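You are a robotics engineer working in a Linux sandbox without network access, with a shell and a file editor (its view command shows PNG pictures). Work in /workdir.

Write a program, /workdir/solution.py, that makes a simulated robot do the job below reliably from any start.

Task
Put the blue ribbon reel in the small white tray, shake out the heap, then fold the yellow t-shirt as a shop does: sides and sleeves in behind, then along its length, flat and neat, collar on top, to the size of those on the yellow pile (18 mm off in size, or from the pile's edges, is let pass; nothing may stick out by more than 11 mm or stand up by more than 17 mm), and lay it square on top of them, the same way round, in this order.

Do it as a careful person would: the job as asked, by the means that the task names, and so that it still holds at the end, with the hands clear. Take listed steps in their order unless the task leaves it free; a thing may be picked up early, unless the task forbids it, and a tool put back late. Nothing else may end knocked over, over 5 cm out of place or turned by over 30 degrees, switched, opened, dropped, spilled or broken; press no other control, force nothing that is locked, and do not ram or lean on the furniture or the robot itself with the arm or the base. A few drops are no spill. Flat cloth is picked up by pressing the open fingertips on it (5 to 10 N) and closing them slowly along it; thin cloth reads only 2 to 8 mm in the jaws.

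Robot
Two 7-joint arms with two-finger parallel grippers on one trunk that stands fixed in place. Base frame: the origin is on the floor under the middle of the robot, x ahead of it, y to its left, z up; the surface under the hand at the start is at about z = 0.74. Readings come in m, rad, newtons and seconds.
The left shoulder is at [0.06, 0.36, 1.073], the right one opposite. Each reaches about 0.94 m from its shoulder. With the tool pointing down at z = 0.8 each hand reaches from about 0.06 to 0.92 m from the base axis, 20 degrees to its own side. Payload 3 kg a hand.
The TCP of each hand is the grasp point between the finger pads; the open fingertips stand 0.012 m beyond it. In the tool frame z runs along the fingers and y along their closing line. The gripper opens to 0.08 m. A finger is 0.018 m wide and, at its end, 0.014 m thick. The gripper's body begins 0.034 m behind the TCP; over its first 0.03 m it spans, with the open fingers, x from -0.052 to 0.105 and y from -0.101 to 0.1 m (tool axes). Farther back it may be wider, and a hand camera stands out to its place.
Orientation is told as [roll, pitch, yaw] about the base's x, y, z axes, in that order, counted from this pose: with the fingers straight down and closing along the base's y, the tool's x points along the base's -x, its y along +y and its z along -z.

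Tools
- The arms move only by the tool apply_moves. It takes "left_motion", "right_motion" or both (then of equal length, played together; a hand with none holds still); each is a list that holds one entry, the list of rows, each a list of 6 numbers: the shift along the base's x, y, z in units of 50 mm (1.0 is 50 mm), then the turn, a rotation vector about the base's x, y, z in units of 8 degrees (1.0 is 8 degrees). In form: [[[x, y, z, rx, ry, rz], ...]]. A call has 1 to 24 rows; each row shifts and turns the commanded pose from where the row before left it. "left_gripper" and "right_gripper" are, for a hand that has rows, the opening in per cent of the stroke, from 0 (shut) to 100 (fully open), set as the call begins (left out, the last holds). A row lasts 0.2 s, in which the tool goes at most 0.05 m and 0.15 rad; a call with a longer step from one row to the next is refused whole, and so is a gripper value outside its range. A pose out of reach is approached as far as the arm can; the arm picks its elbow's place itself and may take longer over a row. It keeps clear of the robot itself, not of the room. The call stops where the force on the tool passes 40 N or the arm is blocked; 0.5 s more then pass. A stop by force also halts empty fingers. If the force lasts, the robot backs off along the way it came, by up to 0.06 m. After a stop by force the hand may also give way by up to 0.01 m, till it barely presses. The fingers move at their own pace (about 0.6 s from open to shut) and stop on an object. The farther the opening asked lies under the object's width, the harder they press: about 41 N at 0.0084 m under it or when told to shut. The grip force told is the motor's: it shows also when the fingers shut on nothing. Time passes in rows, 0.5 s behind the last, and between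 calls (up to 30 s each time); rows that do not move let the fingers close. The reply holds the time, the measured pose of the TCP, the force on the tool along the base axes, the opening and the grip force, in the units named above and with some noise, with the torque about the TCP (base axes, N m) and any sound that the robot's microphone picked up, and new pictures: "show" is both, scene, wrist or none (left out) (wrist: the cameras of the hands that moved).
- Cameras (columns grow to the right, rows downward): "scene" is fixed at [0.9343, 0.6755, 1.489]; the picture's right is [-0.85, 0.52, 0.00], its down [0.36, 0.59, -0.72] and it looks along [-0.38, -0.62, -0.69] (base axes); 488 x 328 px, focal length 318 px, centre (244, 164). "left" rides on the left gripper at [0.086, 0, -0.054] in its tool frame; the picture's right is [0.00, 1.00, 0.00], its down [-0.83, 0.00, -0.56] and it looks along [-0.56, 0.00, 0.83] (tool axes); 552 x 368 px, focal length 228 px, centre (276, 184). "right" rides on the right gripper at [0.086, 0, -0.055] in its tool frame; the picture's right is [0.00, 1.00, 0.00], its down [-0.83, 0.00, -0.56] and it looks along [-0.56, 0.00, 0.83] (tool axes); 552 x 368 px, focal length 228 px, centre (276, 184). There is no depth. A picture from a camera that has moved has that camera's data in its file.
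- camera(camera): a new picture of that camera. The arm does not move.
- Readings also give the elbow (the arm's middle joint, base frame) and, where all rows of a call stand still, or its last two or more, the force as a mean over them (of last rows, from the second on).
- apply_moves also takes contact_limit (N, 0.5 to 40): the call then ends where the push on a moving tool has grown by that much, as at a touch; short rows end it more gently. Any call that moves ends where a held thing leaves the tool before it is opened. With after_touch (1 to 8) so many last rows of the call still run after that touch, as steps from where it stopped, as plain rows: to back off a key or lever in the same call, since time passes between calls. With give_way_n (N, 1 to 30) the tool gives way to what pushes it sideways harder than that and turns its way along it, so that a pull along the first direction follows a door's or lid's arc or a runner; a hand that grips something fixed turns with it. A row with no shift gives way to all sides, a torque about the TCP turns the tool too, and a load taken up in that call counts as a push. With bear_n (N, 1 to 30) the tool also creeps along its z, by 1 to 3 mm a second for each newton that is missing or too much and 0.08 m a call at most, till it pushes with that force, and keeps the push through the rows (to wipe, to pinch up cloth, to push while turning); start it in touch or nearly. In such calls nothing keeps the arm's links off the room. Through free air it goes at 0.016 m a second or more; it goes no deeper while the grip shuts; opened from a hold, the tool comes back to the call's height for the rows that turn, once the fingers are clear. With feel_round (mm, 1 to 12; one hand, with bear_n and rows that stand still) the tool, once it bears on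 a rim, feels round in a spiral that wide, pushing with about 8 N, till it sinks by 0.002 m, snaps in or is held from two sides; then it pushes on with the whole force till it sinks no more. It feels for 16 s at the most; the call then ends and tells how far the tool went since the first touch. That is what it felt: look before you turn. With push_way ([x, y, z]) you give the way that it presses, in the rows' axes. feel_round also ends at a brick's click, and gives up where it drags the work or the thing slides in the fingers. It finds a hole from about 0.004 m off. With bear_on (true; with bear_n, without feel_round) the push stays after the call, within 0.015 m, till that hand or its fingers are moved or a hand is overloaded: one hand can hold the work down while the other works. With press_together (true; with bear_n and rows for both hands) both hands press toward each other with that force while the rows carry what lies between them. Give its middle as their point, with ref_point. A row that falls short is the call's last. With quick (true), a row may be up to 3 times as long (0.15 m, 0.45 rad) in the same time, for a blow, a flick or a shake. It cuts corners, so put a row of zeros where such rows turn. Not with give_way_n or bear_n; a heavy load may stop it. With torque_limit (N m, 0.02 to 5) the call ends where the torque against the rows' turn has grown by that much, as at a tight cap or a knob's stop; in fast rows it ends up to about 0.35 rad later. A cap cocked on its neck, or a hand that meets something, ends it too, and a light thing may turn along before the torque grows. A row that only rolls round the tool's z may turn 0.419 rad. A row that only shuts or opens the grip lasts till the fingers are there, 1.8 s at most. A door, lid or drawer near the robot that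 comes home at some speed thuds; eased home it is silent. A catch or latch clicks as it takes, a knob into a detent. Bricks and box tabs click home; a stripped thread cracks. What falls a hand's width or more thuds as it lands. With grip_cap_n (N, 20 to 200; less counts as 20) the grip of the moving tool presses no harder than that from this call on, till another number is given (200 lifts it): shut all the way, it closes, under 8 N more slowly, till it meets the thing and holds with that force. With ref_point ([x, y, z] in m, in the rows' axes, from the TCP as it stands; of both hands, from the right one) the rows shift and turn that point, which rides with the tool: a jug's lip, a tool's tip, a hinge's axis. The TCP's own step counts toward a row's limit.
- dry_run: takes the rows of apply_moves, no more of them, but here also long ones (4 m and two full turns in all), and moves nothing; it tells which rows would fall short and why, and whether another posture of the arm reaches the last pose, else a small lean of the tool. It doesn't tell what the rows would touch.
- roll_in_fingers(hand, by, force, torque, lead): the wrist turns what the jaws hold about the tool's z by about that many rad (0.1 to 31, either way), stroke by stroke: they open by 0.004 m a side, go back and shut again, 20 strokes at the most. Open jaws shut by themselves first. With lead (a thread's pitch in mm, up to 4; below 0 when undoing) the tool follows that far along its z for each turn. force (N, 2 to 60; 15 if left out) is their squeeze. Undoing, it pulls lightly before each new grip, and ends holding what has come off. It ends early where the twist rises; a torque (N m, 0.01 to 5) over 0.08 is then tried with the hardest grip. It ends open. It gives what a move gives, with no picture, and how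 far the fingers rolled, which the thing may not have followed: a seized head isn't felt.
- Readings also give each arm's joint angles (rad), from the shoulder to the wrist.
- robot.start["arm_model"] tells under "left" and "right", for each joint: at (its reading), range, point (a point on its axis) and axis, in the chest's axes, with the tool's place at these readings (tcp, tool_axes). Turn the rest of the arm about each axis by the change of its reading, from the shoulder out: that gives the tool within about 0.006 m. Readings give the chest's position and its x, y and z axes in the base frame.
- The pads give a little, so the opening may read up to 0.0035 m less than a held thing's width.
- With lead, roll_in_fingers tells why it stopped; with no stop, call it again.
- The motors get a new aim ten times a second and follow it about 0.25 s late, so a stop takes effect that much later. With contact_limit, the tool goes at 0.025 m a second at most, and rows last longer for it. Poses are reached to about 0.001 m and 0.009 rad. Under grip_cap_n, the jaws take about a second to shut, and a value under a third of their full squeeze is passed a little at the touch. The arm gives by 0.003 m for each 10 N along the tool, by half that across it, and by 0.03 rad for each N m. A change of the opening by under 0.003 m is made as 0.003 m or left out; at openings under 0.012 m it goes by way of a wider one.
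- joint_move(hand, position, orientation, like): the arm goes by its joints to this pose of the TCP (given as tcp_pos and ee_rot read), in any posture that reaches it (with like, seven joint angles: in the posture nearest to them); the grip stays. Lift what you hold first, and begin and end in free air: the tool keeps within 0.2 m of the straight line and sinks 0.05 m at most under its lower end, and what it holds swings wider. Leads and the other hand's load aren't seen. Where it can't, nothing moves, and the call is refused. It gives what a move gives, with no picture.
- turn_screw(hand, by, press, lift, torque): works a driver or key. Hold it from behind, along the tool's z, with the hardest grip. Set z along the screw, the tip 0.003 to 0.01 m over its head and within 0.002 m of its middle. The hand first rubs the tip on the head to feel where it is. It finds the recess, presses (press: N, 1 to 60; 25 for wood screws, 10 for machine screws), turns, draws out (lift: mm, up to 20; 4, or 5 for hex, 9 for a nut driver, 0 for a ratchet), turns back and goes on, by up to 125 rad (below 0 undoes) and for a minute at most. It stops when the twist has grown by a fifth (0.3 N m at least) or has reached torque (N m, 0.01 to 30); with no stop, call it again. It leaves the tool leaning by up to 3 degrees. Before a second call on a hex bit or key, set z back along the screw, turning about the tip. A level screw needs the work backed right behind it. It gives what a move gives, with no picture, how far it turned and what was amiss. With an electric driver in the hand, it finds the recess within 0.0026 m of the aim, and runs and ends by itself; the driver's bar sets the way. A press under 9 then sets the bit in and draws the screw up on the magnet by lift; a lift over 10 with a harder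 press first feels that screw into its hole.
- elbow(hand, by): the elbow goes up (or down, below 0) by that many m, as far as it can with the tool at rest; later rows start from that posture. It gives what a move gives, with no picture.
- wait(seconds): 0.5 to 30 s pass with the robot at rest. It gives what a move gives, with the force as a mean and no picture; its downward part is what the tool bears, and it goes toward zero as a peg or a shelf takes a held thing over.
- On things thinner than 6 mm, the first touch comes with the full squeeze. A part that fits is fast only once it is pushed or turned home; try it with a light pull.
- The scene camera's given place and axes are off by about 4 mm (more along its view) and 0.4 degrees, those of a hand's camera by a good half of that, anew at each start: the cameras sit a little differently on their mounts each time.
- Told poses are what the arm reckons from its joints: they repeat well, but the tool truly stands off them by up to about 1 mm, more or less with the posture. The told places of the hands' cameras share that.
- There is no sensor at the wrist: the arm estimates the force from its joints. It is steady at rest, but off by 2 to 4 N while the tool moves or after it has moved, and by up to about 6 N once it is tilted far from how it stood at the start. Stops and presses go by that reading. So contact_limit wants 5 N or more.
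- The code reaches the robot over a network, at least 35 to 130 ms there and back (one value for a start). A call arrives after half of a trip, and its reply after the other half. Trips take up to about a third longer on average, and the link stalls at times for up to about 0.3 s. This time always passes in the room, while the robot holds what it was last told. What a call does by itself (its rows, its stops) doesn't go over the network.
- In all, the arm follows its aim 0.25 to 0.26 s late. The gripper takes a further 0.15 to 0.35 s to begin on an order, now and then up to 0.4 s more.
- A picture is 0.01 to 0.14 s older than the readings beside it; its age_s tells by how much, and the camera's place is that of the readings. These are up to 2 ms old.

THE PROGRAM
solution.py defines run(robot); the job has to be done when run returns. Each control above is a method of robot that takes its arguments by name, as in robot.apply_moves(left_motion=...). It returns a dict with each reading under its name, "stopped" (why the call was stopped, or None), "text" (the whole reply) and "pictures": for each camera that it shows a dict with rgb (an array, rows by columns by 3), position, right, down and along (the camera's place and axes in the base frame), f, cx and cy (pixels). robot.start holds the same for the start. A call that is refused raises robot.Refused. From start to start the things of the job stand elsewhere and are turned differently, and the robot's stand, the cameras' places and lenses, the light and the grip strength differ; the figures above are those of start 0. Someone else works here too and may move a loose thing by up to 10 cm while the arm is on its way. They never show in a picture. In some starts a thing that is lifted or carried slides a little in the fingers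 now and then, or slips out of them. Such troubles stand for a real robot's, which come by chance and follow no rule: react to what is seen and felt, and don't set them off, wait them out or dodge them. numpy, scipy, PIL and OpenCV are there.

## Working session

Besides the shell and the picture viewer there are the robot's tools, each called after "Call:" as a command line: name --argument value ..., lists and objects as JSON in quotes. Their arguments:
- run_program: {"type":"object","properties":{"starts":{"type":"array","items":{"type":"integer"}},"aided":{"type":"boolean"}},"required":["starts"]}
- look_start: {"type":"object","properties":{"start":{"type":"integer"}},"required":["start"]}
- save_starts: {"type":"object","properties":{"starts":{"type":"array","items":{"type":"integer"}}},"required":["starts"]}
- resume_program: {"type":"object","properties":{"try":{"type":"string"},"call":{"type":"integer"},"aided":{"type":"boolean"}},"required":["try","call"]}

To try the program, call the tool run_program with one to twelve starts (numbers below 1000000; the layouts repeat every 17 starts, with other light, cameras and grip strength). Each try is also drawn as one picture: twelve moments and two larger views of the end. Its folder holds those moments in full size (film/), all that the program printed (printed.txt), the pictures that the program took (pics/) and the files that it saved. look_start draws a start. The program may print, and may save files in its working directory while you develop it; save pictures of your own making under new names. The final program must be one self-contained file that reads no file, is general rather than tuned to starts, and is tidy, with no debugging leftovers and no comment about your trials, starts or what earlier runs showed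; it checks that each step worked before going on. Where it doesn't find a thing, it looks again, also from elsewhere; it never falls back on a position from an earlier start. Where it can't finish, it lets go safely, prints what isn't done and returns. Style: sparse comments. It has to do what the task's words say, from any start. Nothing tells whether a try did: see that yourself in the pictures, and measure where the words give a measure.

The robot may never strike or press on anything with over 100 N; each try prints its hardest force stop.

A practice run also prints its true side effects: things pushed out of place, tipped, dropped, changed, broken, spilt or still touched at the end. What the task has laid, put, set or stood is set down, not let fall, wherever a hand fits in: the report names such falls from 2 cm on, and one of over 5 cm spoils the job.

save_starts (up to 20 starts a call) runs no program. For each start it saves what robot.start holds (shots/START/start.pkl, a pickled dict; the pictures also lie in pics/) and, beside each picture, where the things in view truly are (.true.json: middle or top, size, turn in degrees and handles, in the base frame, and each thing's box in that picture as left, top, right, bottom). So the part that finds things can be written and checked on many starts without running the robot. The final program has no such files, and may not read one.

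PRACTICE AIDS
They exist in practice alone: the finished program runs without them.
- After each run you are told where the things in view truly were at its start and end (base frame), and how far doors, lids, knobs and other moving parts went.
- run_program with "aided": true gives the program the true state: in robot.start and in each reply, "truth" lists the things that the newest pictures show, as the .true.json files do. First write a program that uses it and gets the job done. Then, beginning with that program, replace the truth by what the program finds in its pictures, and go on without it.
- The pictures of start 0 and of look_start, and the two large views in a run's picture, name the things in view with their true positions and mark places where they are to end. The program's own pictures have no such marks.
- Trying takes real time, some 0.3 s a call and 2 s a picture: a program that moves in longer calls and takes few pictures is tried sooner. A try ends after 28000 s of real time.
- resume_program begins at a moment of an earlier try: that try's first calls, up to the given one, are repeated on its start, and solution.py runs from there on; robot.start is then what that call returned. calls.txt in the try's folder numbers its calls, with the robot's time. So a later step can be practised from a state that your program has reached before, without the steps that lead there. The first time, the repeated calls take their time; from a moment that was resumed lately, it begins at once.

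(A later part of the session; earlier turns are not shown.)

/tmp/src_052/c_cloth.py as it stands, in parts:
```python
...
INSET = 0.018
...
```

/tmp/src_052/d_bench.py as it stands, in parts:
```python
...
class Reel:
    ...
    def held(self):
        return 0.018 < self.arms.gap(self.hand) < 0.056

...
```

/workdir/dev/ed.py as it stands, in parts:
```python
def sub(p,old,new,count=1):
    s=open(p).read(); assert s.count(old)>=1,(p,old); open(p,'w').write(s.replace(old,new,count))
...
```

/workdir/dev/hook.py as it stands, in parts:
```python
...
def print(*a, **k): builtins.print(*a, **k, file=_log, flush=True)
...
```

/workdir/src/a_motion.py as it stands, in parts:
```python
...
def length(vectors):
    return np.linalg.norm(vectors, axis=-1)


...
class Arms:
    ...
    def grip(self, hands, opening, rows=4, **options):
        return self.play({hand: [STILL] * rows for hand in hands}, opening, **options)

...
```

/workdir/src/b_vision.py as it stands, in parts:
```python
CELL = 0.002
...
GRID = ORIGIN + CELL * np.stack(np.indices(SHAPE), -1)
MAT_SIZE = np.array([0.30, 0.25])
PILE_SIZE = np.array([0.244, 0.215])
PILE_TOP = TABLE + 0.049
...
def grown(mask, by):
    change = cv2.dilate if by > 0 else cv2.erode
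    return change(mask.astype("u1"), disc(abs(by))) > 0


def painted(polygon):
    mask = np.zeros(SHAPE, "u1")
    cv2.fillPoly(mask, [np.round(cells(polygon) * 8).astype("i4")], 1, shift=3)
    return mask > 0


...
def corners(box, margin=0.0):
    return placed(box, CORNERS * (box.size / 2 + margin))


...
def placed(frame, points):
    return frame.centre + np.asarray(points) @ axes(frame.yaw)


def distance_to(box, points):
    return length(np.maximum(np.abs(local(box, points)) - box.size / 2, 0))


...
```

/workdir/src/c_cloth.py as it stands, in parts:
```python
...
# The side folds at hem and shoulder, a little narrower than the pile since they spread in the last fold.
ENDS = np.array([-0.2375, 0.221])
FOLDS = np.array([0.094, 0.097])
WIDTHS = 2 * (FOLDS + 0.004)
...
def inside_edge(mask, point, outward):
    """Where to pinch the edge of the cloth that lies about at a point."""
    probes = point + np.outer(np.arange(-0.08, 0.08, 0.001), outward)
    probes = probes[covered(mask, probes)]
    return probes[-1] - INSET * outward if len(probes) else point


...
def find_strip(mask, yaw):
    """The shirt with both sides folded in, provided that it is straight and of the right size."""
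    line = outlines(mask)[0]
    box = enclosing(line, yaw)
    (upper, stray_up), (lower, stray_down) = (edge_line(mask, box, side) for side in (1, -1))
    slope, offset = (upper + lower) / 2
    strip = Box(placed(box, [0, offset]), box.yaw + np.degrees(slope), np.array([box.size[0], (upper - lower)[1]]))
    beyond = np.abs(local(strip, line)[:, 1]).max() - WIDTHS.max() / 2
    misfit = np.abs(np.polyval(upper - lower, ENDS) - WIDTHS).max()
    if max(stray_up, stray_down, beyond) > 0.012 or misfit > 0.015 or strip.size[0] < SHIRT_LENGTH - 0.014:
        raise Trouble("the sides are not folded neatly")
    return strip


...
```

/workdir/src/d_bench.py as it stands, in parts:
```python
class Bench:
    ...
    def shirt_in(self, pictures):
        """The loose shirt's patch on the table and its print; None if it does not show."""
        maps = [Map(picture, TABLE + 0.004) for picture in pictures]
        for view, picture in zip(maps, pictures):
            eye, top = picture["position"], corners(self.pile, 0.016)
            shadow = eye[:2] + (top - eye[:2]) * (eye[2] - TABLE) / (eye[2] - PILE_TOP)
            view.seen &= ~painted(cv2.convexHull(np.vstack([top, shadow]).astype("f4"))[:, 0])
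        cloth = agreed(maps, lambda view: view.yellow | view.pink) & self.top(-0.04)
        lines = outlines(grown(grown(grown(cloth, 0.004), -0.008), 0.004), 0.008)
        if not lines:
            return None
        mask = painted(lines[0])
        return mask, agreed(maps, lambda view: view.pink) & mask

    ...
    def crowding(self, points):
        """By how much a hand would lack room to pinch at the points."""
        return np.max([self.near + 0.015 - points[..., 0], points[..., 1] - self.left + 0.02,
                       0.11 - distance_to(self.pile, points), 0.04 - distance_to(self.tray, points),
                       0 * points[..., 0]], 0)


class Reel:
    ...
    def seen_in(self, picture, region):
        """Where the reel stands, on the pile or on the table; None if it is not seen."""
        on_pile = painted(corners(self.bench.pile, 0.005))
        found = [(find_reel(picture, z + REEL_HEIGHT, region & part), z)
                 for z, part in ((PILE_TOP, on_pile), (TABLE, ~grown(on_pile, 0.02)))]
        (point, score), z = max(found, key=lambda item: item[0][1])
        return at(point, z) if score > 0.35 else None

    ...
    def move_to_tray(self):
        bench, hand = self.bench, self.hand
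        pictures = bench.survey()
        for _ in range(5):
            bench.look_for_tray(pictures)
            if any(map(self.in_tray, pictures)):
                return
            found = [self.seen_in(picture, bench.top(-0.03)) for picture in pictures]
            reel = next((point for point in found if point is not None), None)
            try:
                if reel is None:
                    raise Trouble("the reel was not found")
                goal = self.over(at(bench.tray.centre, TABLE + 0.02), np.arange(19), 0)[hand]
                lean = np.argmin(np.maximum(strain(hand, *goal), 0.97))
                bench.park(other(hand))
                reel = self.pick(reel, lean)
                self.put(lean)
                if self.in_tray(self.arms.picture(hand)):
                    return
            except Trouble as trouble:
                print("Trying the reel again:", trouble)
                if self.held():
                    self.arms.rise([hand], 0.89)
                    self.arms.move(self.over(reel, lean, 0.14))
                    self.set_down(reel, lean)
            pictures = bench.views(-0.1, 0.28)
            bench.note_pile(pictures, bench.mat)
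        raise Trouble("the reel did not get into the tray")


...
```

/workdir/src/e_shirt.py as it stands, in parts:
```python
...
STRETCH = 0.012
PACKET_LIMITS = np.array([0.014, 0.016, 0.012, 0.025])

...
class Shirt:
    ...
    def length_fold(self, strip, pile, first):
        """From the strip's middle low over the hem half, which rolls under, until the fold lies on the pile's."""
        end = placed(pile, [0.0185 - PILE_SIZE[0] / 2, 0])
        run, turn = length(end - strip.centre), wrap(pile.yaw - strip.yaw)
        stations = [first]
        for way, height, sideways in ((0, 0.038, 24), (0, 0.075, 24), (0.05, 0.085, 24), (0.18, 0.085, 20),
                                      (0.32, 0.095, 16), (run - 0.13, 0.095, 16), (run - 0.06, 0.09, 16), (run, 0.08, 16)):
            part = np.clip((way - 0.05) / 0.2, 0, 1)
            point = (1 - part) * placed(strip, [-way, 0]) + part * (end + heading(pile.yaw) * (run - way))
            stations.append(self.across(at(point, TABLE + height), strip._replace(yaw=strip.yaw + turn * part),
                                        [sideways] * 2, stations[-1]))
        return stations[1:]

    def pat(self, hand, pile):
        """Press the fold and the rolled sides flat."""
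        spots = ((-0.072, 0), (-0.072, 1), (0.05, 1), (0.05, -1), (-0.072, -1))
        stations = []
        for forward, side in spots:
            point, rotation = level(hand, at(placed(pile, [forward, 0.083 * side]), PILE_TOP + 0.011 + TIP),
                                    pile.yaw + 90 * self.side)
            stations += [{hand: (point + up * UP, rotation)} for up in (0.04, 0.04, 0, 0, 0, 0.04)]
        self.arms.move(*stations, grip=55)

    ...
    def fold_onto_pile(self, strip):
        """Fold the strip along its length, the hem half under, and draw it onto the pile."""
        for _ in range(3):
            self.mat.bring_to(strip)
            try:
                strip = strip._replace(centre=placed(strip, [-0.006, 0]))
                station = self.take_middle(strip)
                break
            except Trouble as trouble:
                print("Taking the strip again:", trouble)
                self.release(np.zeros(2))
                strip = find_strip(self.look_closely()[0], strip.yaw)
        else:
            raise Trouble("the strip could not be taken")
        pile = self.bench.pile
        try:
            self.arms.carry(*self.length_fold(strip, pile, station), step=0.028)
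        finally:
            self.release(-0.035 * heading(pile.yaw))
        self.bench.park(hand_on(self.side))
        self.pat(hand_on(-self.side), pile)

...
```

```bash
cd /workdir; cp -r src /tmp/src_055; cat dev/ed.py; cat dev/build.sh; cat dev/x41.py; cat dev/full.py; cat dev/force.py; cat dev/sum2.sh; cat dev/pilesize.py
```

```text
def sub(p,old,new,count=1):
    s=open(p).read(); assert s.count(old)>=1,(p,old); open(p,'w').write(s.replace(old,new,count))
def cut(p,a,b,new):
    s=open(p).read(); i=s.index(a); j=len(s) if b is None else s.index(b,i); open(p,'w').write(s[:i]+new+s[j:])
A,B,C,D,S,F=['/workdir/src/'+n+'.py' for n in 'a_motion b_vision c_cloth d_bench e_shirt f_run'.split()]
#!/bin/sh
cd /workdir; cat src/*.py dev/hook.py dev/trace.py "$@" > solution.py; python3 -m py_compile solution.py && rm -rf __pycache__

def tell(arms, frame, tag):
    arms.robot.camera(camera='scene')
    for t in arms.robot.truth or []:
        if t['name'] == 'yellow t-shirt':
            L = lambda ps: ' '.join('(%4d %4d %3d)' % (*np.round(local(frame, p[:2]) * 1000), round((p[2] - TABLE) * 1000)) for p in ps)
            print('T', tag, 'own', L(t['own_corners']), 'neck', L([t['neck']]), 'corners', L(sorted(t['corners'], key=lambda p: tuple(np.sign(local(frame, p[:2]) - local(frame, t['centre'][:2]))))), 'top', t['top_z'], 'real %.0f' % (time.time() - _T0))
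STRIP = Box(np.array([0.585, -0.134]), -84.0, np.array([0.49, 0.195]))
PILE = Box(np.array([0.538, 0.285]), -83.3, PILE_SIZE); MAT = Box(np.array([0.539, 0.284]), -83.3, MAT_SIZE)
def probe(arms, u, out, opening, force, inset, yaw=0):
    hand = 'left' if out > 0 else 'right'
    outward = STRIP.yaw + 90
    p = placed(STRIP, [u, out * (0.0975 - 0.0165 * u - inset)])
    pose = {hand: level(hand, at(p, TABLE + TIP), outward + (180 if out > 0 else 0) + yaw, 6)}
    arms.move(lifted(pose, 0.9), grip=opening)
    arms.pinch(pose, opening, clear=0.016, force=force)
    g0 = arms.gap(hand); z = arms.position(hand)[2]
    arms.move(arms.shifted([0, 0, 0.05], [hand]), step=0.028); g1 = arms.gap(hand)
    arms.move(arms.shifted([0, 0, -0.04], [hand]), step=0.028)
    arms.grip([hand], opening)
    arms.rise([hand], 0.9)
    print('P u %.2f out %d open %d force %d inset %.3f yaw %d: z %.3f gap %.4f -> %.4f real %.0f' % (u, out, opening, force, inset, yaw, z, g0, g1, time.time() - _T0))
def fold_trial(robot, opening=90, reach=0.085, end=0.032, onward=0.035, shift=0.0, force=7, low=0.08, src=('040_start29', 144), strip=STRIP, pat=True, wide=0.085, h=(0.075, 0.085, 0.085, 0.095), log=False):
    global REACH_OUT
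    arms, bench, mat, shirt = restore(robot, *src)
    try:
        REACH_OUT = reach
        pile = bench.pile = PILE; bench.mat = MAT; self = shirt
        strip = strip._replace(centre=placed(strip, [0, shift]))
        far, near = hand_on(-self.side), hand_on(self.side)
        outward = strip.yaw - 90 * self.side
        first = {far: level(far, at(strip.centre + REACH_OUT * heading(outward), TABLE + TIP), outward + 180, 10)}
        station = self.across(at(strip.centre, TABLE), strip.yaw, (24, 0), raised=0.022)
        second = {near: station[near]}
        for hand in (near, far): arms.reset(hand)
        arms.move(apart(lifted(first | second, 1.0), 0.16), grip=opening)
        arms.right_elbows()
        arms.pinch(first, opening, clear=0.016, force=force); g = [arms.gap(far)]
        arms.carry({far: station[far]}, step=0.02); g.append(arms.gap(far))
        arms.move(apart(lifted(second, 0.9), 0.13), lifted(second, 0.87))
        arms.pinch(second, opening, clear=0.016, force=force); g.append(arms.gap(near))
        tell(arms, strip, 'pinched')
        goal = placed(pile, [end - PILE_SIZE[0] / 2, 0])
        run, turn = length(goal - strip.centre), wrap(pile.yaw - strip.yaw)
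        stations = [station]; REACH_OUT = wide
        for way, height, sideways in ((0, 0.038, 24), (0, h[0], 24), (0.05, h[1], 24), (0.18, h[2], 20),
                                      (0.29, h[3], 16), (run - 0.13, 0.095, 16), (run - 0.06, 0.09, 16), (run, low, 16)):
            part = np.clip((way - 0.05) / 0.2, 0, 1)
            point = (1 - part) * placed(strip, [-way, 0]) + part * (goal + heading(pile.yaw) * (run - way))
            stations.append(self.across(at(point, TABLE + height), strip.yaw + turn * part, [sideways] * 2, stations[-1]))
        if log:
            for i in range(1, 9, 2): arms.carry(*stations[i:i + 2], step=0.028); tell(arms, strip, i + 1)
        else: arms.carry(*stations[1:], step=0.028)
        g += [arms.gap(far), arms.gap(near)]
        print('GAPS far %.4f %.4f near %.4f end far %.4f near %.4f' % tuple(g))
        self.release(-onward * heading(pile.yaw))
        tell(arms, pile, 'laid')
        if pat:
            bench.park(near); self.pat(far, pile); tell(arms, pile, 'patted')
        look(arms, bench)
    except Exception: print(traceback.format_exc())
    return arms, bench, mat, shirt
def look(arms, bench):
    packet_errors(bench.look_at_pile(MAT), PILE)
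def nudge(arms, hand, side, us, face=0.099, opening=35, yaw=None):
    stations = []
    for u in us:
        for v, z in ((0.145, 0.045), (0.145, -0.008), (0.113, -0.008), (0.113, 0.003), (face, 0.003), (face, 0.003), (face + 0.008, 0.045)):
            stations.append({hand: level(hand, at(placed(PILE, [u, side * (v + 0.009)]), PILE_TOP + z + TIP), yaw, 0, -12, 12)})
    arms.move(lifted(stations[0], 0.9), grip=opening)
    arms.move(*stations, step=0.02)
    arms.rise([hand], 0.9)
def profile(mask, frame, tag):
    P = local(frame, outlines(mask)[0]); out = []
    for sgn in (1, -1):
        out.append([int(round(1000 * (sgn * P[np.abs(P[:, 0] - u) < 0.006, 1]).max())) for u in np.linspace(-0.22, 0.2, 8)])
    print('PROFILE', tag, out[0], out[1], 'width', np.add(*out).tolist())
_fs = find_strip
def find_strip(mask, yaw):
    profile(mask, enclosing(outlines(mask)[0], yaw), 'strip')
    return _fs(mask, yaw)
_el = edge_line
def edge_line(mask, frame, side, *a):
    if isinstance(frame, Lie): profile(mask, frame, 'half')
    return _el(mask, frame, side, *a)
_cp = Shirt.check_packet
def _cp2(self, slack):
    pile = self.bench.pile
    tell(self.arms, pile, 'patted')
    return _cp(self, slack)
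Shirt.check_packet = _cp2
_lf0 = Shirt.length_fold
def _lf2(self, strip, *a):
    print('GAPS', self.arms.gap('left'), self.arms.gap('right')); tell(self.arms, strip, 'both  '); return _lf0(self, strip, *a)
Shirt.length_fold = _lf2
_tm0 = Shirt.take_middle
def _tm2(self, strip):
    arms = self.arms
    tell(arms, strip, 'strip ')
    def carry(*a, **k):
        tell(arms, strip, 'far   '); Arms.carry(arms, *a, **k); tell(arms, strip, 'leaned')
    arms.carry = carry
    try: return _tm0(self, strip)
    finally: del arms.carry
Shirt.take_middle = _tm2
_pat0 = Shirt.pat
def _pat2(self, hand, pile):
    tell(self.arms, pile, 'laid  '); return _pat0(self, hand, pile)
Shirt.pat = _pat2
_pe0 = packet_errors
def packet_errors(pictures, pile):
    maps = [Map(picture, PILE_TOP + 0.014) for picture in pictures]
    around = painted(corners(pile, 0.06))
    cloth = agreed(maps, lambda view: view.yellow | view.pink) & around
    flower = agreed(maps, lambda view: view.pink) & around
    P = local(pile, outlines(grown(grown(cloth, -0.002), 0.002))[0])
    if flower.any(): print('EXTENT', np.round(P.min(0) * 1000), np.round(P.max(0) * 1000), 'print', np.round(local(pile, GRID[flower].mean(0)) * 1000))
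    return _pe0(pictures, pile)
LIMIT[0] = 3700
_cp3 = Shirt.check_packet
_forced = []
def _cp4(self, slack):
    _cp3(self, slack)
    print('PASSED', 'real %.0f' % (time.time() - _T0))
    if not _forced and time.time() - _T0 < 2100:
        _forced.append(1); raise Trouble('FORCED')
Shirt.check_packet = _cp4
#!/bin/sh
for r in "$@"; do echo "=== $r"; sed '/^Traceback/,$d' /workdir/runs/$r/log.txt | grep -v '^  #\|^TRUE\|^= pile\|^> lift \|^> slide\|^> look_at\|^> spread_by\|^> lift_by\|edge_line\|^> bring\|^= seen_in\|^> pick\|^> put\|^> survey\|^> make_room\|^T far\|^T leaned\|^T both\|^T strip\|^> take_middle\|^> fold_onto\|^> work_on\|^> start_afresh\|^= best_hold\|^T laid\|^> check\|^> fold_far\|PROFILE half\|^> let_go\|^> take_back\|^= find_strip' | sed 's/, 0.752\],R)/]/g; s/{left:(\[/{[/; s/right:(//; s/^= fit_shirt Lie(\[[^]]*\],/(/; s/^> spread {[^}]*} \([0-9.]*\).*/S\1/; s/^> trail.*/trail/; s/^> set_down.*/down/; s/^> fold_near.*real/FOLD/; s/PROFILE strip.*width/W/' | awk '/^\(|^S[0-9]|^trail|^down|^FOLD/{printf "%s ",$0; n=1; next} {if(n)print ""; n=0; print}' | cut -c1-420; done
exec(open('/workdir/dev/off.py').read())
import stereo as ST
a=np.arange(0.16,-0.16,-0.001); U,V=np.meshgrid(a,a,indexing='ij')
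def yel(p,Q,z):
    rgb=cv2.remap(cv2.GaussianBlur(p['rgb'].astype('f4'),(0,0),0.7),*ST.warp(p,Q[...,0],Q[...,1],z),cv2.INTER_LINEAR); L=np.log(rgb+4); w=L[...,1]-L[...,2]; g=L[...,1]-L[...,0]
    return ((np.minimum(w+2*g,w-0.2)>0.21)|((w<0.3)&(g<-0.3))|(rgb.sum(2)==0)), rgb
def report(tag,m):
    m=cv2.morphologyEx(m.astype('u1'),cv2.MORPH_OPEN,np.ones((3,3)))
    c=max(cv2.findContours(m,cv2.RETR_EXTERNAL,cv2.CHAIN_APPROX_NONE)[0],key=cv2.contourArea)[:,0]; P=np.c_[a[c[:,1]],a[c[:,0]]]*1000
    W=[(int(P[np.abs(P[:,0]-u)<2,1].min()),int(P[np.abs(P[:,0]-u)<2,1].max())) for u in (-105,-50,0,50,80)]
    E=[(int(P[np.abs(P[:,1]-v)<2,0].min()),int(P[np.abs(P[:,1]-v)<2,0].max())) for v in (-75,-50,0,50,75)]
    print(tag,'ext',P.min(0).round(),P.max(0).round(),'size',np.ptp(P,axis=0).round(),'W',[w[1]-w[0] for w in W],'mid',[(w[1]+w[0])//2 for w in W],'ends',E)
ims=[]
for run in sys.argv[1:]:
    P=pairs(run); S=[]
    for n,ps in P[1:8]:
        b=Bench(None)
        if not b.note_pile(ps): continue
        for p in ps:
            f=find_pile(p)
            if f and f[2]>0.85: S.append((p,placed(f[0],np.dstack([U,V]))))
    for z in (0.774,0.780,0.785):
        R=[yel(p,Q,z) for p,Q in S]; m=np.all([r[0] for r in R],0); report('%s z%.3f n%d'%(run[4:],z,len(S)),m)
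    ims.append(np.mean([r[1] for r in R],0).clip(0,255).astype('u1')[...,::-1])
    L=open(f'/workdir/runs/{run}/log.txt').read().split('\n'); last=0
    views=[int(os.path.basename(v)[1:4]) for v in sorted(glob.glob(f'/workdir/runs/{run}/v*_view.png'))]
    for l in L:
        if l.startswith('  #'): last=int(l.split()[0][1:])
        if l.startswith('= packet_errors'):
            k=[i for i,v in enumerate(views) if v>last][0]; S=[]
            for n,ps in P[k:k+3]:
                for p in ps:
                    f=find_pile(p)
                    if f and f[2]>0.8: S.append((p,placed(f[0],np.dstack([U,V]))))
            report('   MINE n%d'%len(S),np.all([yel(p,Q,0.801)[0] for p,Q in S],0)); 
cv2.imwrite('/tmp/a.png',np.hstack(ims))
```

```bash
cd /workdir; python3 - <<'E'
exec(open('/workdir/dev/ed.py').read())
sub(B,"PILE_SIZE = np.array([0.244, 0.215])","PILE_SIZE = np.array([0.236, 0.21])")
sub(C,"FOLDS = np.array([0.094, 0.097])","FOLDS = np.array([0.091, 0.0935])")
sub(C,"ENDS = np.array([-0.2375, 0.221])","ENDS = np.array([-0.2375, 0.222])")
sub(C,"misfit > 0.015","misfit > 0.013")
sub(D,"corners(self.pile, 0.016)","corners(self.pile, 0.019)")
sub(D,"0.11 - distance_to(self.pile, points)","0.113 - distance_to(self.pile, points)")
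sub(D,"painted(corners(self.bench.pile, 0.005))","painted(corners(self.bench.pile, 0.008))")
sub(D,"""                print("Trying the reel again:", trouble)
                if self.held():""","""                print("Trying the reel again:", trouble)
                self.arms.grip([hand], None, 6)
                if self.held():""")
sub(S,"""                strip = strip._replace(centre=placed(strip, [-0.006, 0]))
""","")
sub(S,"placed(pile, [0.0185 - PILE_SIZE[0] / 2, 0])","placed(pile, [0.016 - PILE_SIZE[0] / 2, 0])")
sub(S,"0.083 * side","0.08 * side")
sub(S,"PACKET_LIMITS = np.array([0.014, 0.016, 0.012, 0.025])","PACKET_LIMITS = np.array([0.015, 0.015, 0.015, 0.025])")
E
cat dev/hook.py; cat dev/trace.py; grep -n "held thing\|left the tool" -A8 runs/055_start88/log.txt | cut -c1-260 | head -60
```

```text
import builtins, os, time
_log = open('log.txt', 'a')
_T0 = time.time()
def print(*a, **k): builtins.print(*a, **k, file=_log, flush=True)
def startno(): return int(os.getcwd().split('start')[-1].split('_')[0])
_n = [0]; LIMIT = [3000]
class Spy:
    def __init__(s, r): s.r = r; s.Refused = r.Refused; s.start = r.start; s.truth = None
    def __getattr__(s, name):
        def call(**k):
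            if time.time() - _T0 > LIMIT[0] and name == 'camera': raise RuntimeError('dev time limit')
            r = getattr(s.r, name)(**k); _n[0] += 1
            if r.get('truth') and name == 'camera': s.truth = r['truth']
            if name == 'apply_moves':
                extra = [l for l in r['text'].split('\n') if ': [' not in l and 'finger_' not in l and not l.startswith('time') and not l.startswith('stops so far') and l.strip()]
                print('  #%d t=%.1f' % (_n[0], r['time']), ' '.join('%s=%s' % (a[:7], b) for a, b in k.items() if 'motion' not in a), *['%s %s %s F%s g%.4f' % (h[0], np.round(r[h+'_tcp_pos'], 3).tolist(), np.round(np.degrees(r[h+'_ee_rot'])).astype(int).tolist(), r[h+'_ft_force'], r[h+'_finger_gap']) for h in HANDS if h+'_motion' in k], r['stopped'] or '', ' / '.join(extra)[:260], *(['E'] + [np.round(r[h+'_elbow'], 2).tolist() for h in HANDS] if r['stopped'] and 'block' in r['stopped'] or abs(r['left_tcp_pos'][1] - r['right_tcp_pos'][1]) < 0.1 else []))
            elif name != 'camera': print('  #%d t=%.1f %s %s' % (_n[0], r.get('time', 0), name, k if name != 'dry_run' else ''), *([r['text'][-150:].replace('\n', ' / ')] if name in ('joint_move',) else []))
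            return r
        return call
def truth(arms, tag='', names=('yellow t-shirt',)):
    for t in arms.robot.truth or []:
        if t['name'] in names and 'centre' in t:
            print('TRUE', tag, t['name'], {k: t[k] for k in ('own_corners', 'neck', 'lies_open', 'top_z', 'centre', 'yaw', 'corners') if k in t}, 'real %.0f' % (time.time() - _T0))
def dump(tag, pictures, marks=(), lines=(), z=TABLE + 0.004):
    maps = [Map(p, z) for p in pictures]
    w = sum(m.seen[..., None] * 1.0 for m in maps)
    im = np.ascontiguousarray((sum(m.rgb * m.seen[..., None] for m in maps) / np.maximum(w, 1)).clip(0, 255).astype('u1'))
    for l in lines: cv2.polylines(im, [np.round(cells(l)).astype('i4')], True, (0, 0, 255), 1)
    for p in marks: cv2.circle(im, tuple(np.round(cells(p[:2])).astype(int).tolist()), 4, (255, 0, 0), -1)
    im = im[50:420, 280:900][::-1, ::-1].copy()
    cv2.putText(im, 's%d %s' % (startno(), tag), (4, 360), 0, 0.55, (255, 255, 255), 1)
    cv2.imwrite('v%03d_%s.png' % (_n[0], tag.split()[0]), im[..., ::-1])


import pickle, traceback, functools
_objs = {}
def _short(v):
    if isinstance(v, Box): return 'Box(%s,%.1f,%s)' % (np.round(v.centre, 3).tolist(), v.yaw, np.round(v.size, 3).tolist())
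    if isinstance(v, Lie): return 'Lie(%s,%.1f,m%.2f,ov%.3f)' % (np.round(v.centre, 3).tolist(), v.yaw, v.match, v.overlap)
    if isinstance(v, np.ndarray): return 'mask(%.3f)' % area(v) if v.shape == SHAPE else str(np.round(v, 3).tolist()) if v.size < 7 else 'arr'
    if isinstance(v, (float, np.floating)): return '%.3f' % v
    if isinstance(v, Rotation): return 'R'
    if isinstance(v, dict): return 'pic' if 'rgb' in v else '{' + ','.join('%s:%s' % (str(k)[:7], _short(x)) for k, x in list(v.items())[:2]) + '}'
    if isinstance(v, (list, tuple)): return '(' + ','.join(map(_short, v[:3])) + ')'
    return str(v)[:30]
def _wrap(owner, name, result=False):
    f = owner[name] if isinstance(owner, dict) else getattr(owner, name)
    @functools.wraps(f)
    def g(*a, **k):
        args = a if isinstance(owner, dict) else a[1:]
        if not isinstance(owner, dict): _objs[owner.__name__] = a[0]
        if not result: print('>', name, *map(_short, args), 'real %.0f' % (time.time() - _T0))
        r = f(*a, **k)
        if result: print('=', name, _short(r))
        return r
    if isinstance(owner, dict): owner[name] = g
    else: setattr(owner, name, g)
for _c, _names in ((Bench, 'survey look_at_pile'), (Reel, 'pick put'), (Mat, 'bring slide'), (Shirt, 'make_room start_afresh lift_by_tip set_down trail spread spread_by_tips fold_near_side fold_far_side let_go fold_onto_pile work_on take_back take_middle check_packet lift')):
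    for _m in _names.split(): _wrap(_c, _m)
for _m in 'fit_shirt find_strip edge_line packet_errors'.split(): _wrap(globals(), _m, True)
_wrap(Shirt, 'best_hold', True); _wrap(Reel, 'seen_in', True)
_views = Bench.views
def _views2(self, *a, **k):
    r = _views(self, *a, **k)
    dump('view #%d' % _n[0], r)
    truth(self.arms, names=('yellow t-shirt', 'grey pile mat'))
    _objs['Bench'] = self
    _save()
    return r
def _save():
    pickle.dump({c: {k: tuple(v) if isinstance(v, Box) else v for k, v in vars(o).items() if k not in ('arms', 'bench', 'mat', 'robot', 'state') or isinstance(v, Box)} for c, o in _objs.items() if c != 'Arms'}, open('state%03d.pkl' % _n[0], 'wb'))
Bench.views = _views2
_note = Bench.note_pile
def _note2(self, *p):
    r = _note(self, *p); print('= pile', r, _short(self.mat), _short(self.pile), 'near/left', self.near, self.left); _save(); return r
Bench.note_pile = _note2
def restore(robot, folder, call):
    _n[0] += call
    S = pickle.load(open(sorted(f for f in __import__('glob').glob('/workdir/runs/%s/state*.pkl' % folder) if int(f[-7:-4]) <= call)[-1], 'rb'))
    arms = Arms(Spy(robot)); bench = Bench(arms)
    def fill(o, d): vars(o).update({k: Box(*v) if isinstance(v, tuple) and len(v) == 3 else v for k, v in d.items()})
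    fill(bench, S['Bench'])
    if 'Mat' in S:
        keep = bench.mat; bench.mat = Box(*S['Mat']['home']); mat = Mat(bench, S['Mat']['side']); bench.mat = keep
    else: mat = Mat(bench, 1)
    shirt = Shirt(bench, mat); fill(shirt, {k: v for k, v in S.get('Shirt', {}).items() if k not in ('side', 'zone')})
    _objs.update(Bench=bench, Mat=mat, Shirt=shirt)
    return arms, bench, mat, shirt
_run = run
def run(robot):
    try: _run(Spy(robot))
    except Exception: print(traceback.format_exc())
17:  #12 t=14.1  r [0.405, -0.226, 0.891] [0, 0, 21] F[-0.4, 0.2, 1.6] g0.0396 stopped in row 2 (right hand): the held thing left the tool; the commanded pose is now the measured one stopped in row 2 (right hand): the held thing left the tool; the commanded po
18:Trying the reel again: a move was stopped: stopped in row 2 (right hand): the held thing left the tool; the commanded pose is now the measured one
19-  #13 t=14.9  r [0.406, -0.226, 0.93] [0, 0, 21] F[0.1, 0.4, 0.1] g0.0000  
20-  #14 t=16.7  r [0.406, -0.226, 0.824] [0, 0, 21] F[-1.0, 1.4, 2.0] g0.0000  
21-  #15 t=17.7 contact=5 r [0.406, -0.227, 0.822] [0, 0, 21] F[-0.5, -0.7, 3.9] g0.0000 stopped in row 3 (right hand): the force on the tool passed its limit at 40 N (the readings are from after the stop); the commanded pose is now the measured one stopped in
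22-  #16 t=20.1 right_g=80.0 r [0.406, -0.227, 0.823] [0, 0, 21] F[0.2, 0.8, 1.4] g0.0643  
23-  #17 t=21.5  r [0.406, -0.226, 0.963] [0, 0, 21] F[-0.2, 0.9, -0.6] g0.0643  
24-  #18 t=24.5 left_gr=100.0 right_g=100.0 l [0.459, 0.181, 1.221] [0, 10, 0] F[0.3, -2.2, 0.7] g0.0799 r [0.46, -0.379, 1.22] [0, 10, 0] F[0.1, 0.0, 1.7] g0.0799  
25-TRUE  yellow t-shirt {'own_corners': [[0.768, 0.194, 0.741], [0.715, 0.148, 0.741], [0.603, 0.185, 0.742], [0.684, 0.211, 0.741]], 'neck': [0.692, 0.193, 0.817], 'lies_open': 0.17, 'top_z': 0.843, 'centre': [0.707, 0.171, 0.775], 'corners': [[0.585, 0.158, 
26-= pile True Box([0.471, -0.208],17.8,[0.3, 0.25]) Box([0.468, -0.21],17.8,[0.244, 0.215]) near/left 0.248 0.28
```

```bash
cd /workdir; sh dev/sum2.sh 055_start89 055_start91 055_start94 055_start98 055_start101; ls runs/055_start89 | head -80
```

```text
=== 055_start89
(74.5,m0.15,ov0.223) trail (-43.7,m0.33,ov0.300) S0.620 (1.4,m0.55,ov0.700) S0.311 (156.0,m0.74,ov0.913) S0.423 (93.7,m0.39,ov0.664) S0.423 (92.1,m0.58,ov0.741) FOLD 1159 (82.7,m0.90,ov0.953) 
W [197, 196, 196, 199, 201, 199, 204, 205]
GAPS 0.0041 0.0032
T patted own (  94   53  56) (  98  -47  58) (  38   49  61) (  38  -38  58) neck ( 114   -4  49) corners (-114 -101  62) (-119  108  66) ( 107 -106  72) (  95  115  58) top 0.817 real 1881
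EXTENT [-123. -109.] [122. 114.] print [-29.  -1.]
= packet_errors [0.007, 0.001, 0.008, 0.011]
PASSED real 1891
Folding the shirt again: FORCED
down (-108.9,m0.16,ov0.129) trail (60.0,m0.19,ov0.283) S0.620 
Shaking the shirt out again: a pinch came up empty
(50.1,m0.20,ov0.271) trail (-53.6,m0.24,ov0.282) S0.620 (142.2,m0.44,ov0.590) S0.432 (81.8,m0.39,ov0.711) S0.423 
Shaking the shirt out again: a pinch came up empty
(79.1,m0.41,ov0.720) S0.423 
Shaking the shirt out again: a pinch came up empty
(78.3,m0.42,ov0.732) S0.423 (84.0,m0.65,ov0.830) FOLD 3604 
=== 055_start91
(127.0,m0.18,ov0.216) trail (-34.5,m0.31,ov0.316) S0.620 (0.8,m0.53,ov0.709) S0.311 (159.3,m0.81,ov0.934) S0.423 (92.6,m0.45,ov0.695) S0.423 (90.0,m0.59,ov0.762) FOLD 1148 (83.8,m0.90,ov0.927) 
W [197, 196, 197, 198, 198, 197, 202, 205]
GAPS 0.0067 0.0028
T patted own (  93   74  58) ( 107  -30  59) (  38   37  58) (  37  -35  58) neck ( 117  -10  53) corners (-116  -98  60) (-119   99  59) ( 107 -113  66) ( 102  109  68) top 0.818 real 1874
EXTENT [-128. -111.] [122. 120.] print [-33.  -9.]
= packet_errors [0.013, 0.006, 0.016, 0.009]
Folding the shirt again: the shirt does not lie square on the pile
down (101.0,m0.15,ov0.148) trail (-47.8,m0.23,ov0.278) trail (-148.1,m0.27,ov0.349) S0.620 (-101.2,m0.38,ov0.482) S0.620 (-14.3,m0.49,ov0.747) S0.311 (159.1,m0.57,ov0.885) S0.423 (92.1,m0.41,ov0.697) S0.423 (91.4,m0.61,ov0.752) FOLD 3528 (82.4,m0.90,ov0.930) 
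=== 055_start94
Trying the reel again: a move was stopped: stopped in row 2 (right hand): the held thing left the tool; the commanded pose is now the measured one
(-102.0,m0.18,ov0.148) trail (24.4,m0.30,ov0.279) S0.620 (8.6,m0.56,ov0.682) S0.311 (-157.0,m0.61,ov0.881) S0.423 (-91.6,m0.45,ov0.685) FOLD 1014 (-84.1,m0.97,ov0.961) 
W [199, 202, 203, 202, 203, 203, 206, 206]
GAPS 0.0031 0.0065
T patted own (  93   49  60) (  84  -57  53) (  34   33  55) (  33  -50  62) neck ( 115   -2  41) corners (-120 -114  61) (-121   97  56) ( 100 -112  52) ( 101  107  64) top 0.82 real 1707
EXTENT [-130. -115.] [118. 113.] print [-37.  -1.]
= packet_errors [0.008, 0.004, 0.013, 0.003]
Folding the shirt again: the shirt does not lie square on the pile
down 
Trying the mat again: a move was stopped: stopped in row 4 (right hand): the force on the tool passed its limit at 40 N (the readings are from after the stop); the commanded pose is now the measured one
(-128.2,m0.18,ov0.183) trail (-74.0,m0.25,ov0.218) trail (2.6,m0.24,ov0.232) trail (127.8,m0.25,ov0.318) S0.620 (-93.8,m0.25,ov0.537) S0.620 (14.9,m0.50,ov0.700) S0.311 (-158.4,m0.52,ov0.863) S0.423 (-89.6,m0.40,ov0.681) FOLD 3573 (-84.7,m0.96,ov0.950) 
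=== 055_start98
(-96.0,m0.20,ov0.201) trail (49.0,m0.26,ov0.395) S0.620 (-8.1,m0.61,ov0.708) S0.311 (161.9,m0.70,ov0.898) S0.423 (94.8,m0.53,ov0.677) S0.423 (90.4,m0.57,ov0.704) FOLD 1121 (83.1,m0.81,ov0.914) 
W [193, 191, 187, 182, 179, 177, 182, 195]
Shaking the shirt out again: the sides are not folded neatly
(80.5,m0.34,ov0.479) trail (-143.2,m0.29,ov0.384) S0.620 (-142.7,m0.30,ov0.508) S0.620 (-21.4,m0.45,ov0.731) S0.343 (107.0,m0.94,ov0.937) S0.423 (93.2,m0.58,ov0.728) FOLD 2407 (82.4,m0.92,ov0.958) 
W [205, 203, 201, 202, 200, 199, 201, 200]
GAPS 0.0078 0.0051
T patted own (  96   47  60) (  95  -46  57) (  38   51  67) (  44  -39  57) neck ( 119   12  44) corners (-119  -98  56) (-113  104  66) ( 113  -99  63) ( 101  118  57) top 0.822 real 3340
EXTENT [-120. -108.] [124. 117.] print [-24.   5.]
= packet_errors [0.009, -0.001, 0.01, 0.016]
PASSED real 3348
=== 055_start101
(70.1,m0.16,ov0.223) trail (55.6,m0.25,ov0.392) S0.620 (-2.2,m0.56,ov0.706) S0.311 (154.0,m0.62,ov0.874) S0.423 (92.8,m0.48,ov0.691) S0.423 (90.8,m0.59,ov0.752) FOLD 1206 (82.9,m0.93,ov0.958) 
W [194, 186, 189, 191, 195, 196, 204, 207]
Shaking the shirt out again: the sides are not folded neatly
(-96.0,m0.34,ov0.503) trail (45.5,m0.21,ov0.289) S0.620 (-133.6,m0.45,ov0.667) S0.620 (2.0,m0.63,ov0.777) S0.311 (160.2,m0.82,ov0.922) S0.423 (88.7,m0.56,ov0.714) FOLD 2597 (79.8,m0.91,ov0.961) 
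W [193, 203, 203, 201, 202, 200, 200, 199]
GAPS 0.0043 0.0057
T patted own (  68   52  67) (  90  -50  61) (  34   51  63) (  50  -35  59) neck ( 115    6  41) corners (-113 -103  58) (-117  109  58) ( 109 -103  60) ( 105  115  65) top 0.817 real 3196
EXTENT [-125. -101.] [122. 119.] print [-29.   4.]
= packet_errors [0.012, 0.004, 0.006, 0.011]
PASSED real 3203
calls.txt
film
film.png
log.txt
pics
printed.txt
solution.py
state004.pkl
state024.pkl
state033.pkl
state037.pkl
state050.pkl
state065.pkl
state079.pkl
state096.pkl
state112.pkl
state128.pkl
state138.pkl
state145.pkl
state179.pkl
state183.pkl
state203.pkl
state206.pkl
state220.pkl
state234.pkl
state247.pkl
state263.pkl
state281.pkl
state295.pkl
state310.pkl
state330.pkl
v004_view.png
v024_view.png
v033_view.png
v037_view.png
v050_view.png
v065_view.png
v079_view.png
v096_view.png
v112_view.png
v128_view.png
v138_view.png
v145_view.png
v179_view.png
v183_view.png
v203_view.png
v206_view.png
v220_view.png
v234_view.png
v247_view.png
v263_view.png
v281_view.png
v295_view.png
v310_view.png
v330_view.png
```

```bash
cd /workdir; awk '/#281 /,/#315 /' runs/055_start89/log.txt | cut -c1-250 | head -70; python3 -c "
import cv2,numpy as np
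ims=[cv2.imread('/workdir/runs/055_start89/v%d_view.png'%n) for n in (281,295,310,330)]
cv2.imwrite('/tmp/a.png',np.vstack([np.hstack(ims[:2]),np.hstack(ims[2:])]))"
```

```text
(no output)
```

View /tmp/a.png

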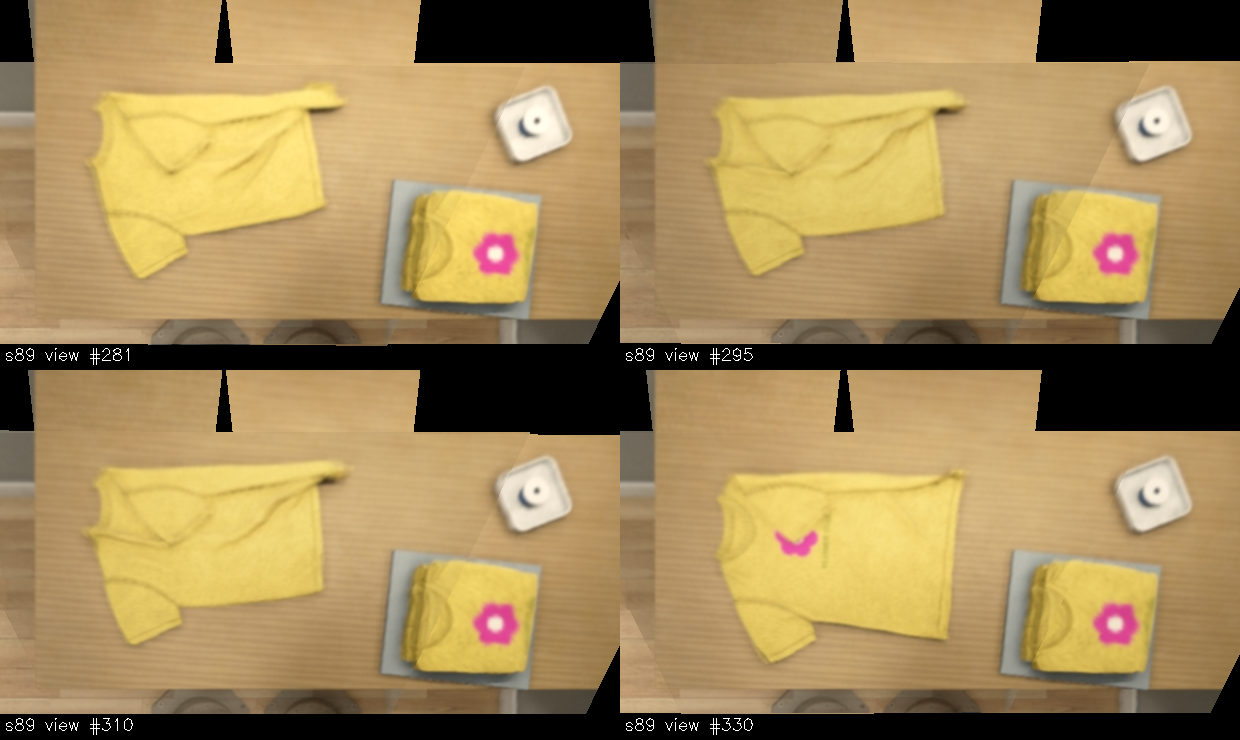

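```bash
cd /workdir; awk '/#280 /,/#318 /' runs/055_start89/log.txt | cut -c1-230 | head -70
```

```text
(no output)
```

```bash
cd /workdir; grep -n "pinch came up" runs/055_start89/log.txt; n=$(grep -n "pinch came up" runs/055_start89/log.txt | sed -n 2p | cut -d: -f1); sed -n "$((n-16)),$((n+36))p" runs/055_start89/log.txt | cut -c1-230
```

```text
299:Shaking the shirt out again: a pinch came up empty
380:Shaking the shirt out again: a pinch came up empty
401:Shaking the shirt out again: a pinch came up empty
  #278 t=623.4 elbow {'hand': 'left', 'by': 0.3}
  #279 t=624.9 elbow {'hand': 'right', 'by': 0.3}
TRUE  yellow t-shirt {'own_corners': [[0.729, -0.092, 0.754], [0.524, -0.054, 0.748], [0.386, 0.322, 0.75], [0.593, 0.26, 0.759]], 'neck': [0.663, 0.392, 0.742], 'lies_open': 0.68, 'top_z': 0.77, 'centre': [0.622, 0.183, 0.746], '
= pile True Box([0.44, -0.319],83.9,[0.3, 0.25]) Box([0.438, -0.318],83.9,[0.244, 0.215]) near/left 0.29800000000000004 0.53
> work_on mask(0.126) mask(0.000) real 3181
= fit_shirt Lie([0.629, 0.17],81.8,m0.39,ov0.711)
= best_hold (0.750,face up,({left:([0.563, 0.38, 0.752],R),right:([0.507, -0.052, 0.752],R)},0.423,0.370))
> spread {left:([0.563, 0.38, 0.752],R),right:([0.507, -0.052, 0.752],R)} 0.423 0.370 0 real 3181
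  #282 t=629.4 left_gr=50.0 right_g=50.0 l [0.563, 0.42, 0.96] [0, 0, -97] F[0.7, -1.9, -1.6] g0.0400 r [0.506, -0.092, 0.96] [0, 0, 83] F[-0.9, -1.2, -0.5] g0.0400  
  #283 t=631.4 left_gr=50.0 right_g=50.0 l [0.563, 0.38, 0.763] [0, 0, -97] F[2.0, -1.3, -0.2] g0.0400 r [0.507, -0.052, 0.763] [0, 0, 83] F[-0.4, -1.2, 0.9] g0.0400  
  #284 t=632.8 bear_n=7 l [0.563, 0.38, 0.755] [0, 0, -97] F[-1.2, -3.3, 7.5] g0.0400 r [0.508, -0.052, 0.754] [0, 0, 83] F[-2.3, -0.6, 4.7] g0.0397  
  #285 t=639.0 bear_n=7 left_gr=0.0 right_g=0.0 l [0.564, 0.38, 0.755] [0, 0, -97] F[-2.5, -2.5, 6.1] g0.0035 r [0.508, -0.052, 0.754] [0, 0, 83] F[-0.6, -2.7, 6.9] g0.0000  
  #286 t=641.3 right_g=50.0 r [0.508, -0.052, 0.755] [0, 0, 83] F[-1.3, -0.2, 1.3] g0.0400  
  #287 t=643.3 right_g=55.0 r [0.506, -0.052, 0.76] [0, 1, 83] F[-1.4, -0.4, 0.9] g0.0438  
  #288 t=644.7 bear_n=9 r [0.507, -0.052, 0.754] [0, 0, 83] F[-3.3, -2.6, 8.8] g0.0435  
  #289 t=646.6 bear_n=9 right_g=0.0 r [0.509, -0.052, 0.754] [0, 0, 83] F[-0.5, -3.0, 10.3] g0.0000  
Shaking the shirt out again: a pinch came up empty
> let_go real 3273
  #290 t=649.3 left_gr=70.0 right_g=70.0 l [0.563, 0.38, 0.755] [0, 0, -97] F[1.7, -1.9, 4.9] g0.0554 r [0.509, -0.052, 0.754] [0, 0, 83] F[-1.4, -0.1, 1.5] g0.0560  
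  #291 t=651.3 left_gr=100.0 right_g=100.0 l [0.563, 0.38, 0.877] [0, 0, -97] F[2.8, -0.9, -0.1] g0.0800 r [0.507, -0.053, 0.876] [0, 0, 83] F[-1.1, 0.9, -1.1] g0.0800  
  #292 t=654.6 left_gr=100.0 right_g=100.0 l [0.468, 0.35, 1.22] [0, 10, 0] F[0.5, 0.1, -2.1] g0.0800 r [0.469, -0.05, 1.221] [0, 10, 0] F[-2.0, -1.0, 0.6] g0.0800  
  #293 t=655.7 elbow {'hand': 'left', 'by': 0.3}
TRUE  yellow t-shirt {'own_corners': [[0.72, -0.091, 0.759], [0.507, -0.052, 0.743], [0.393, 0.332, 0.75], [0.587, 0.26, 0.759]], 'neck': [0.652, 0.394, 0.742], 'lies_open': 0.69, 'top_z': 0.773, 'centre': [0.618, 0.184, 0.746], '
= pile True Box([0.44, -0.319],83.9,[0.3, 0.25]) Box([0.438, -0.318],83.9,[0.244, 0.215]) near/left 0.29800000000000004 0.53
> work_on mask(0.127) mask(0.000) real 3298
= fit_shirt Lie([0.625, 0.172],79.1,m0.41,ov0.720)
= best_hold (0.741,face up,({left:([0.557, 0.38, 0.752],R),right:([0.491, -0.048, 0.752],R)},0.423,0.370))
> spread {left:([0.557, 0.38, 0.752],R),right:([0.491, -0.048, 0.752],R)} 0.423 0.370 0 real 3298
  #296 t=660.8 left_gr=50.0 right_g=50.0 l [0.556, 0.421, 0.96] [0, 0, -98] F[0.6, -3.6, 0.1] g0.0400 r [0.49, -0.088, 0.96] [0, 0, 81] F[-1.1, -1.4, 0.0] g0.0400  
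  #297 t=663.0 left_gr=50.0 right_g=50.0 l [0.557, 0.38, 0.763] [0, 0, -99] F[1.0, -2.8, 0.9] g0.0400 r [0.492, -0.049, 0.763] [0, 0, 81] F[-1.2, -0.6, -0.5] g0.0400  
  #298 t=664.3 bear_n=7 l [0.557, 0.381, 0.757] [0, 0, -99] F[-0.5, -1.8, 0.4] g0.0400 r [0.492, -0.048, 0.755] [0, 0, 81] F[-2.0, -2.1, 3.7] g0.0397  
  #299 t=665.7 bear_n=7 l [0.557, 0.381, 0.755] [0, 0, -99] F[0.0, -1.7, 5.4] g0.0400 r [0.492, -0.048, 0.754] [0, 0, 81] F[-2.4, -2.5, 6.3] g0.0397  
  #300 t=671.9 bear_n=7 left_gr=0.0 right_g=0.0 l [0.558, 0.381, 0.754] [0, 0, -99] F[0.0, -2.6, 8.0] g0.0038 r [0.493, -0.048, 0.754] [0, 0, 81] F[0.3, -1.4, 7.4] g0.0000  
  #301 t=674.2 right_g=50.0 r [0.493, -0.048, 0.755] [0, 0, 82] F[-1.7, -0.1, 2.0] g0.0400  
  #302 t=676.3 right_g=55.0 r [0.49, -0.049, 0.759] [1, 0, 81] F[-1.0, -1.0, 0.8] g0.0438  
  #303 t=677.7 bear_n=9 r [0.491, -0.049, 0.755] [0, 0, 81] F[-3.2, -1.8, 9.8] g0.0435  
  #304 t=679.9 bear_n=9 right_g=0.0 r [0.492, -0.049, 0.754] [0, 0, 81] F[0.5, -1.7, 7.4] g0.0000  
Shaking the shirt out again: a pinch came up empty
> let_go real 3389
  #305 t=683.3 left_gr=70.0 right_g=70.0 l [0.558, 0.382, 0.755] [0, 0, -99] F[0.4, -0.5, 3.0] g0.0554 r [0.492, -0.049, 0.755] [0, 0, 81] F[-1.4, -0.6, 1.5] g0.0563  
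  #306 t=685.2 left_gr=100.0 right_g=100.0 l [0.558, 0.381, 0.876] [0, 0, -99] F[-0.1, -1.3, -0.4] g0.0800 r [0.492, -0.049, 0.874] [0, 0, 81] F[-0.5, 0.4, -0.7] g0.0800  
  #307 t=688.6 left_gr=100.0 right_g=100.0 l [0.467, 0.349, 1.221] [0, 10, 0] F[-1.6, -0.1, -1.2] g0.0800 r [0.468, -0.051, 1.221] [0, 10, 0] F[-1.2, -0.8, 0.7] g0.0800  
  #308 t=689.8 elbow {'hand': 'left', 'by': 0.3}
TRUE  yellow t-shirt {'own_corners': [[0.721, -0.09, 0.769], [0.496, -0.047, 0.742], [0.395, 0.339, 0.749], [0.587, 0.261, 0.759]], 'neck': [0.652, 0.396, 0.742], 'lies_open': 0.7, 'top_z': 0.777, 'centre': [0.616, 0.185, 0.746], 
= pile True Box([0.44, -0.319],83.9,[0.3, 0.25]) Box([0.438, -0.318],83.9,[0.244, 0.215]) near/left 0.29800000000000004 0.53
> work_on mask(0.129) mask(0.000) real 3414
= fit_shirt Lie([0.625, 0.173],78.3,m0.42,ov0.732)
= best_hold (0.847,face up,({left:([0.559, 0.383, 0.752],R),right:([0.486, 0.02, 0.752],R)},0.423,0.370))
> spread {left:([0.559, 0.383, 0.752],R),right:([0.486, 0.02, 0.752],R)} 0.423 0.370 0 real 3414
  #311 t=694.2 left_gr=50.0 right_g=50.0 l [0.559, 0.424, 0.96] [0, 0, -102] F[-0.9, -1.5, 0.2] g0.0400 r [0.486, -0.02, 0.96] [0, 0, 79] F[-1.0, -0.8, 0.1] g0.0400  
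  #312 t=696.3 left_gr=50.0 right_g=50.0 l [0.559, 0.383, 0.764] [0, 0, -101] F[1.4, -3.1, -0.2] g0.0400 r [0.486, 0.02, 0.763] [0, 0, 79] F[-0.5, -0.3, 0.1] g0.0400  
  #313 t=697.6 bear_n=7 l [0.559, 0.383, 0.755] [0, 0, -101] F[-1.3, -1.5, 4.8] g0.0400 r [0.486, 0.02, 0.755] [0, 0, 79] F[-0.8, -0.7, 4.1] g0.0400  
  #314 t=703.8 bear_n=7 left_gr=0.0 right_g=0.0 l [0.56, 0.383, 0.755] [0, 0, -101] F[0.4, -2.4, 6.3] g0.0038 r [0.486, 0.02, 0.755] [-1, 0, 79] F[-1.4, -0.5, 7.5] g0.0023  
```

```bash
cd /workdir; python3 - <<'E'
exec(open('/workdir/dev/ed.py').read())
sub(C,"""    return probes[-1] - INSET * outward if len(probes) else point
""","""    spot = probes[-1] - INSET * outward if len(probes) else point
    inner = GRID[grown(mask, -0.012)]
    nearest = inner[np.argmin(length(inner - spot))]
    return nearest if length(nearest - spot) > CELL else spot
""")
E
echo "LIMIT[0] = 3300" > dev/lim.py; sh dev/build.sh dev/x41.py dev/full.py dev/lim.py
```

```text
(no output)
```

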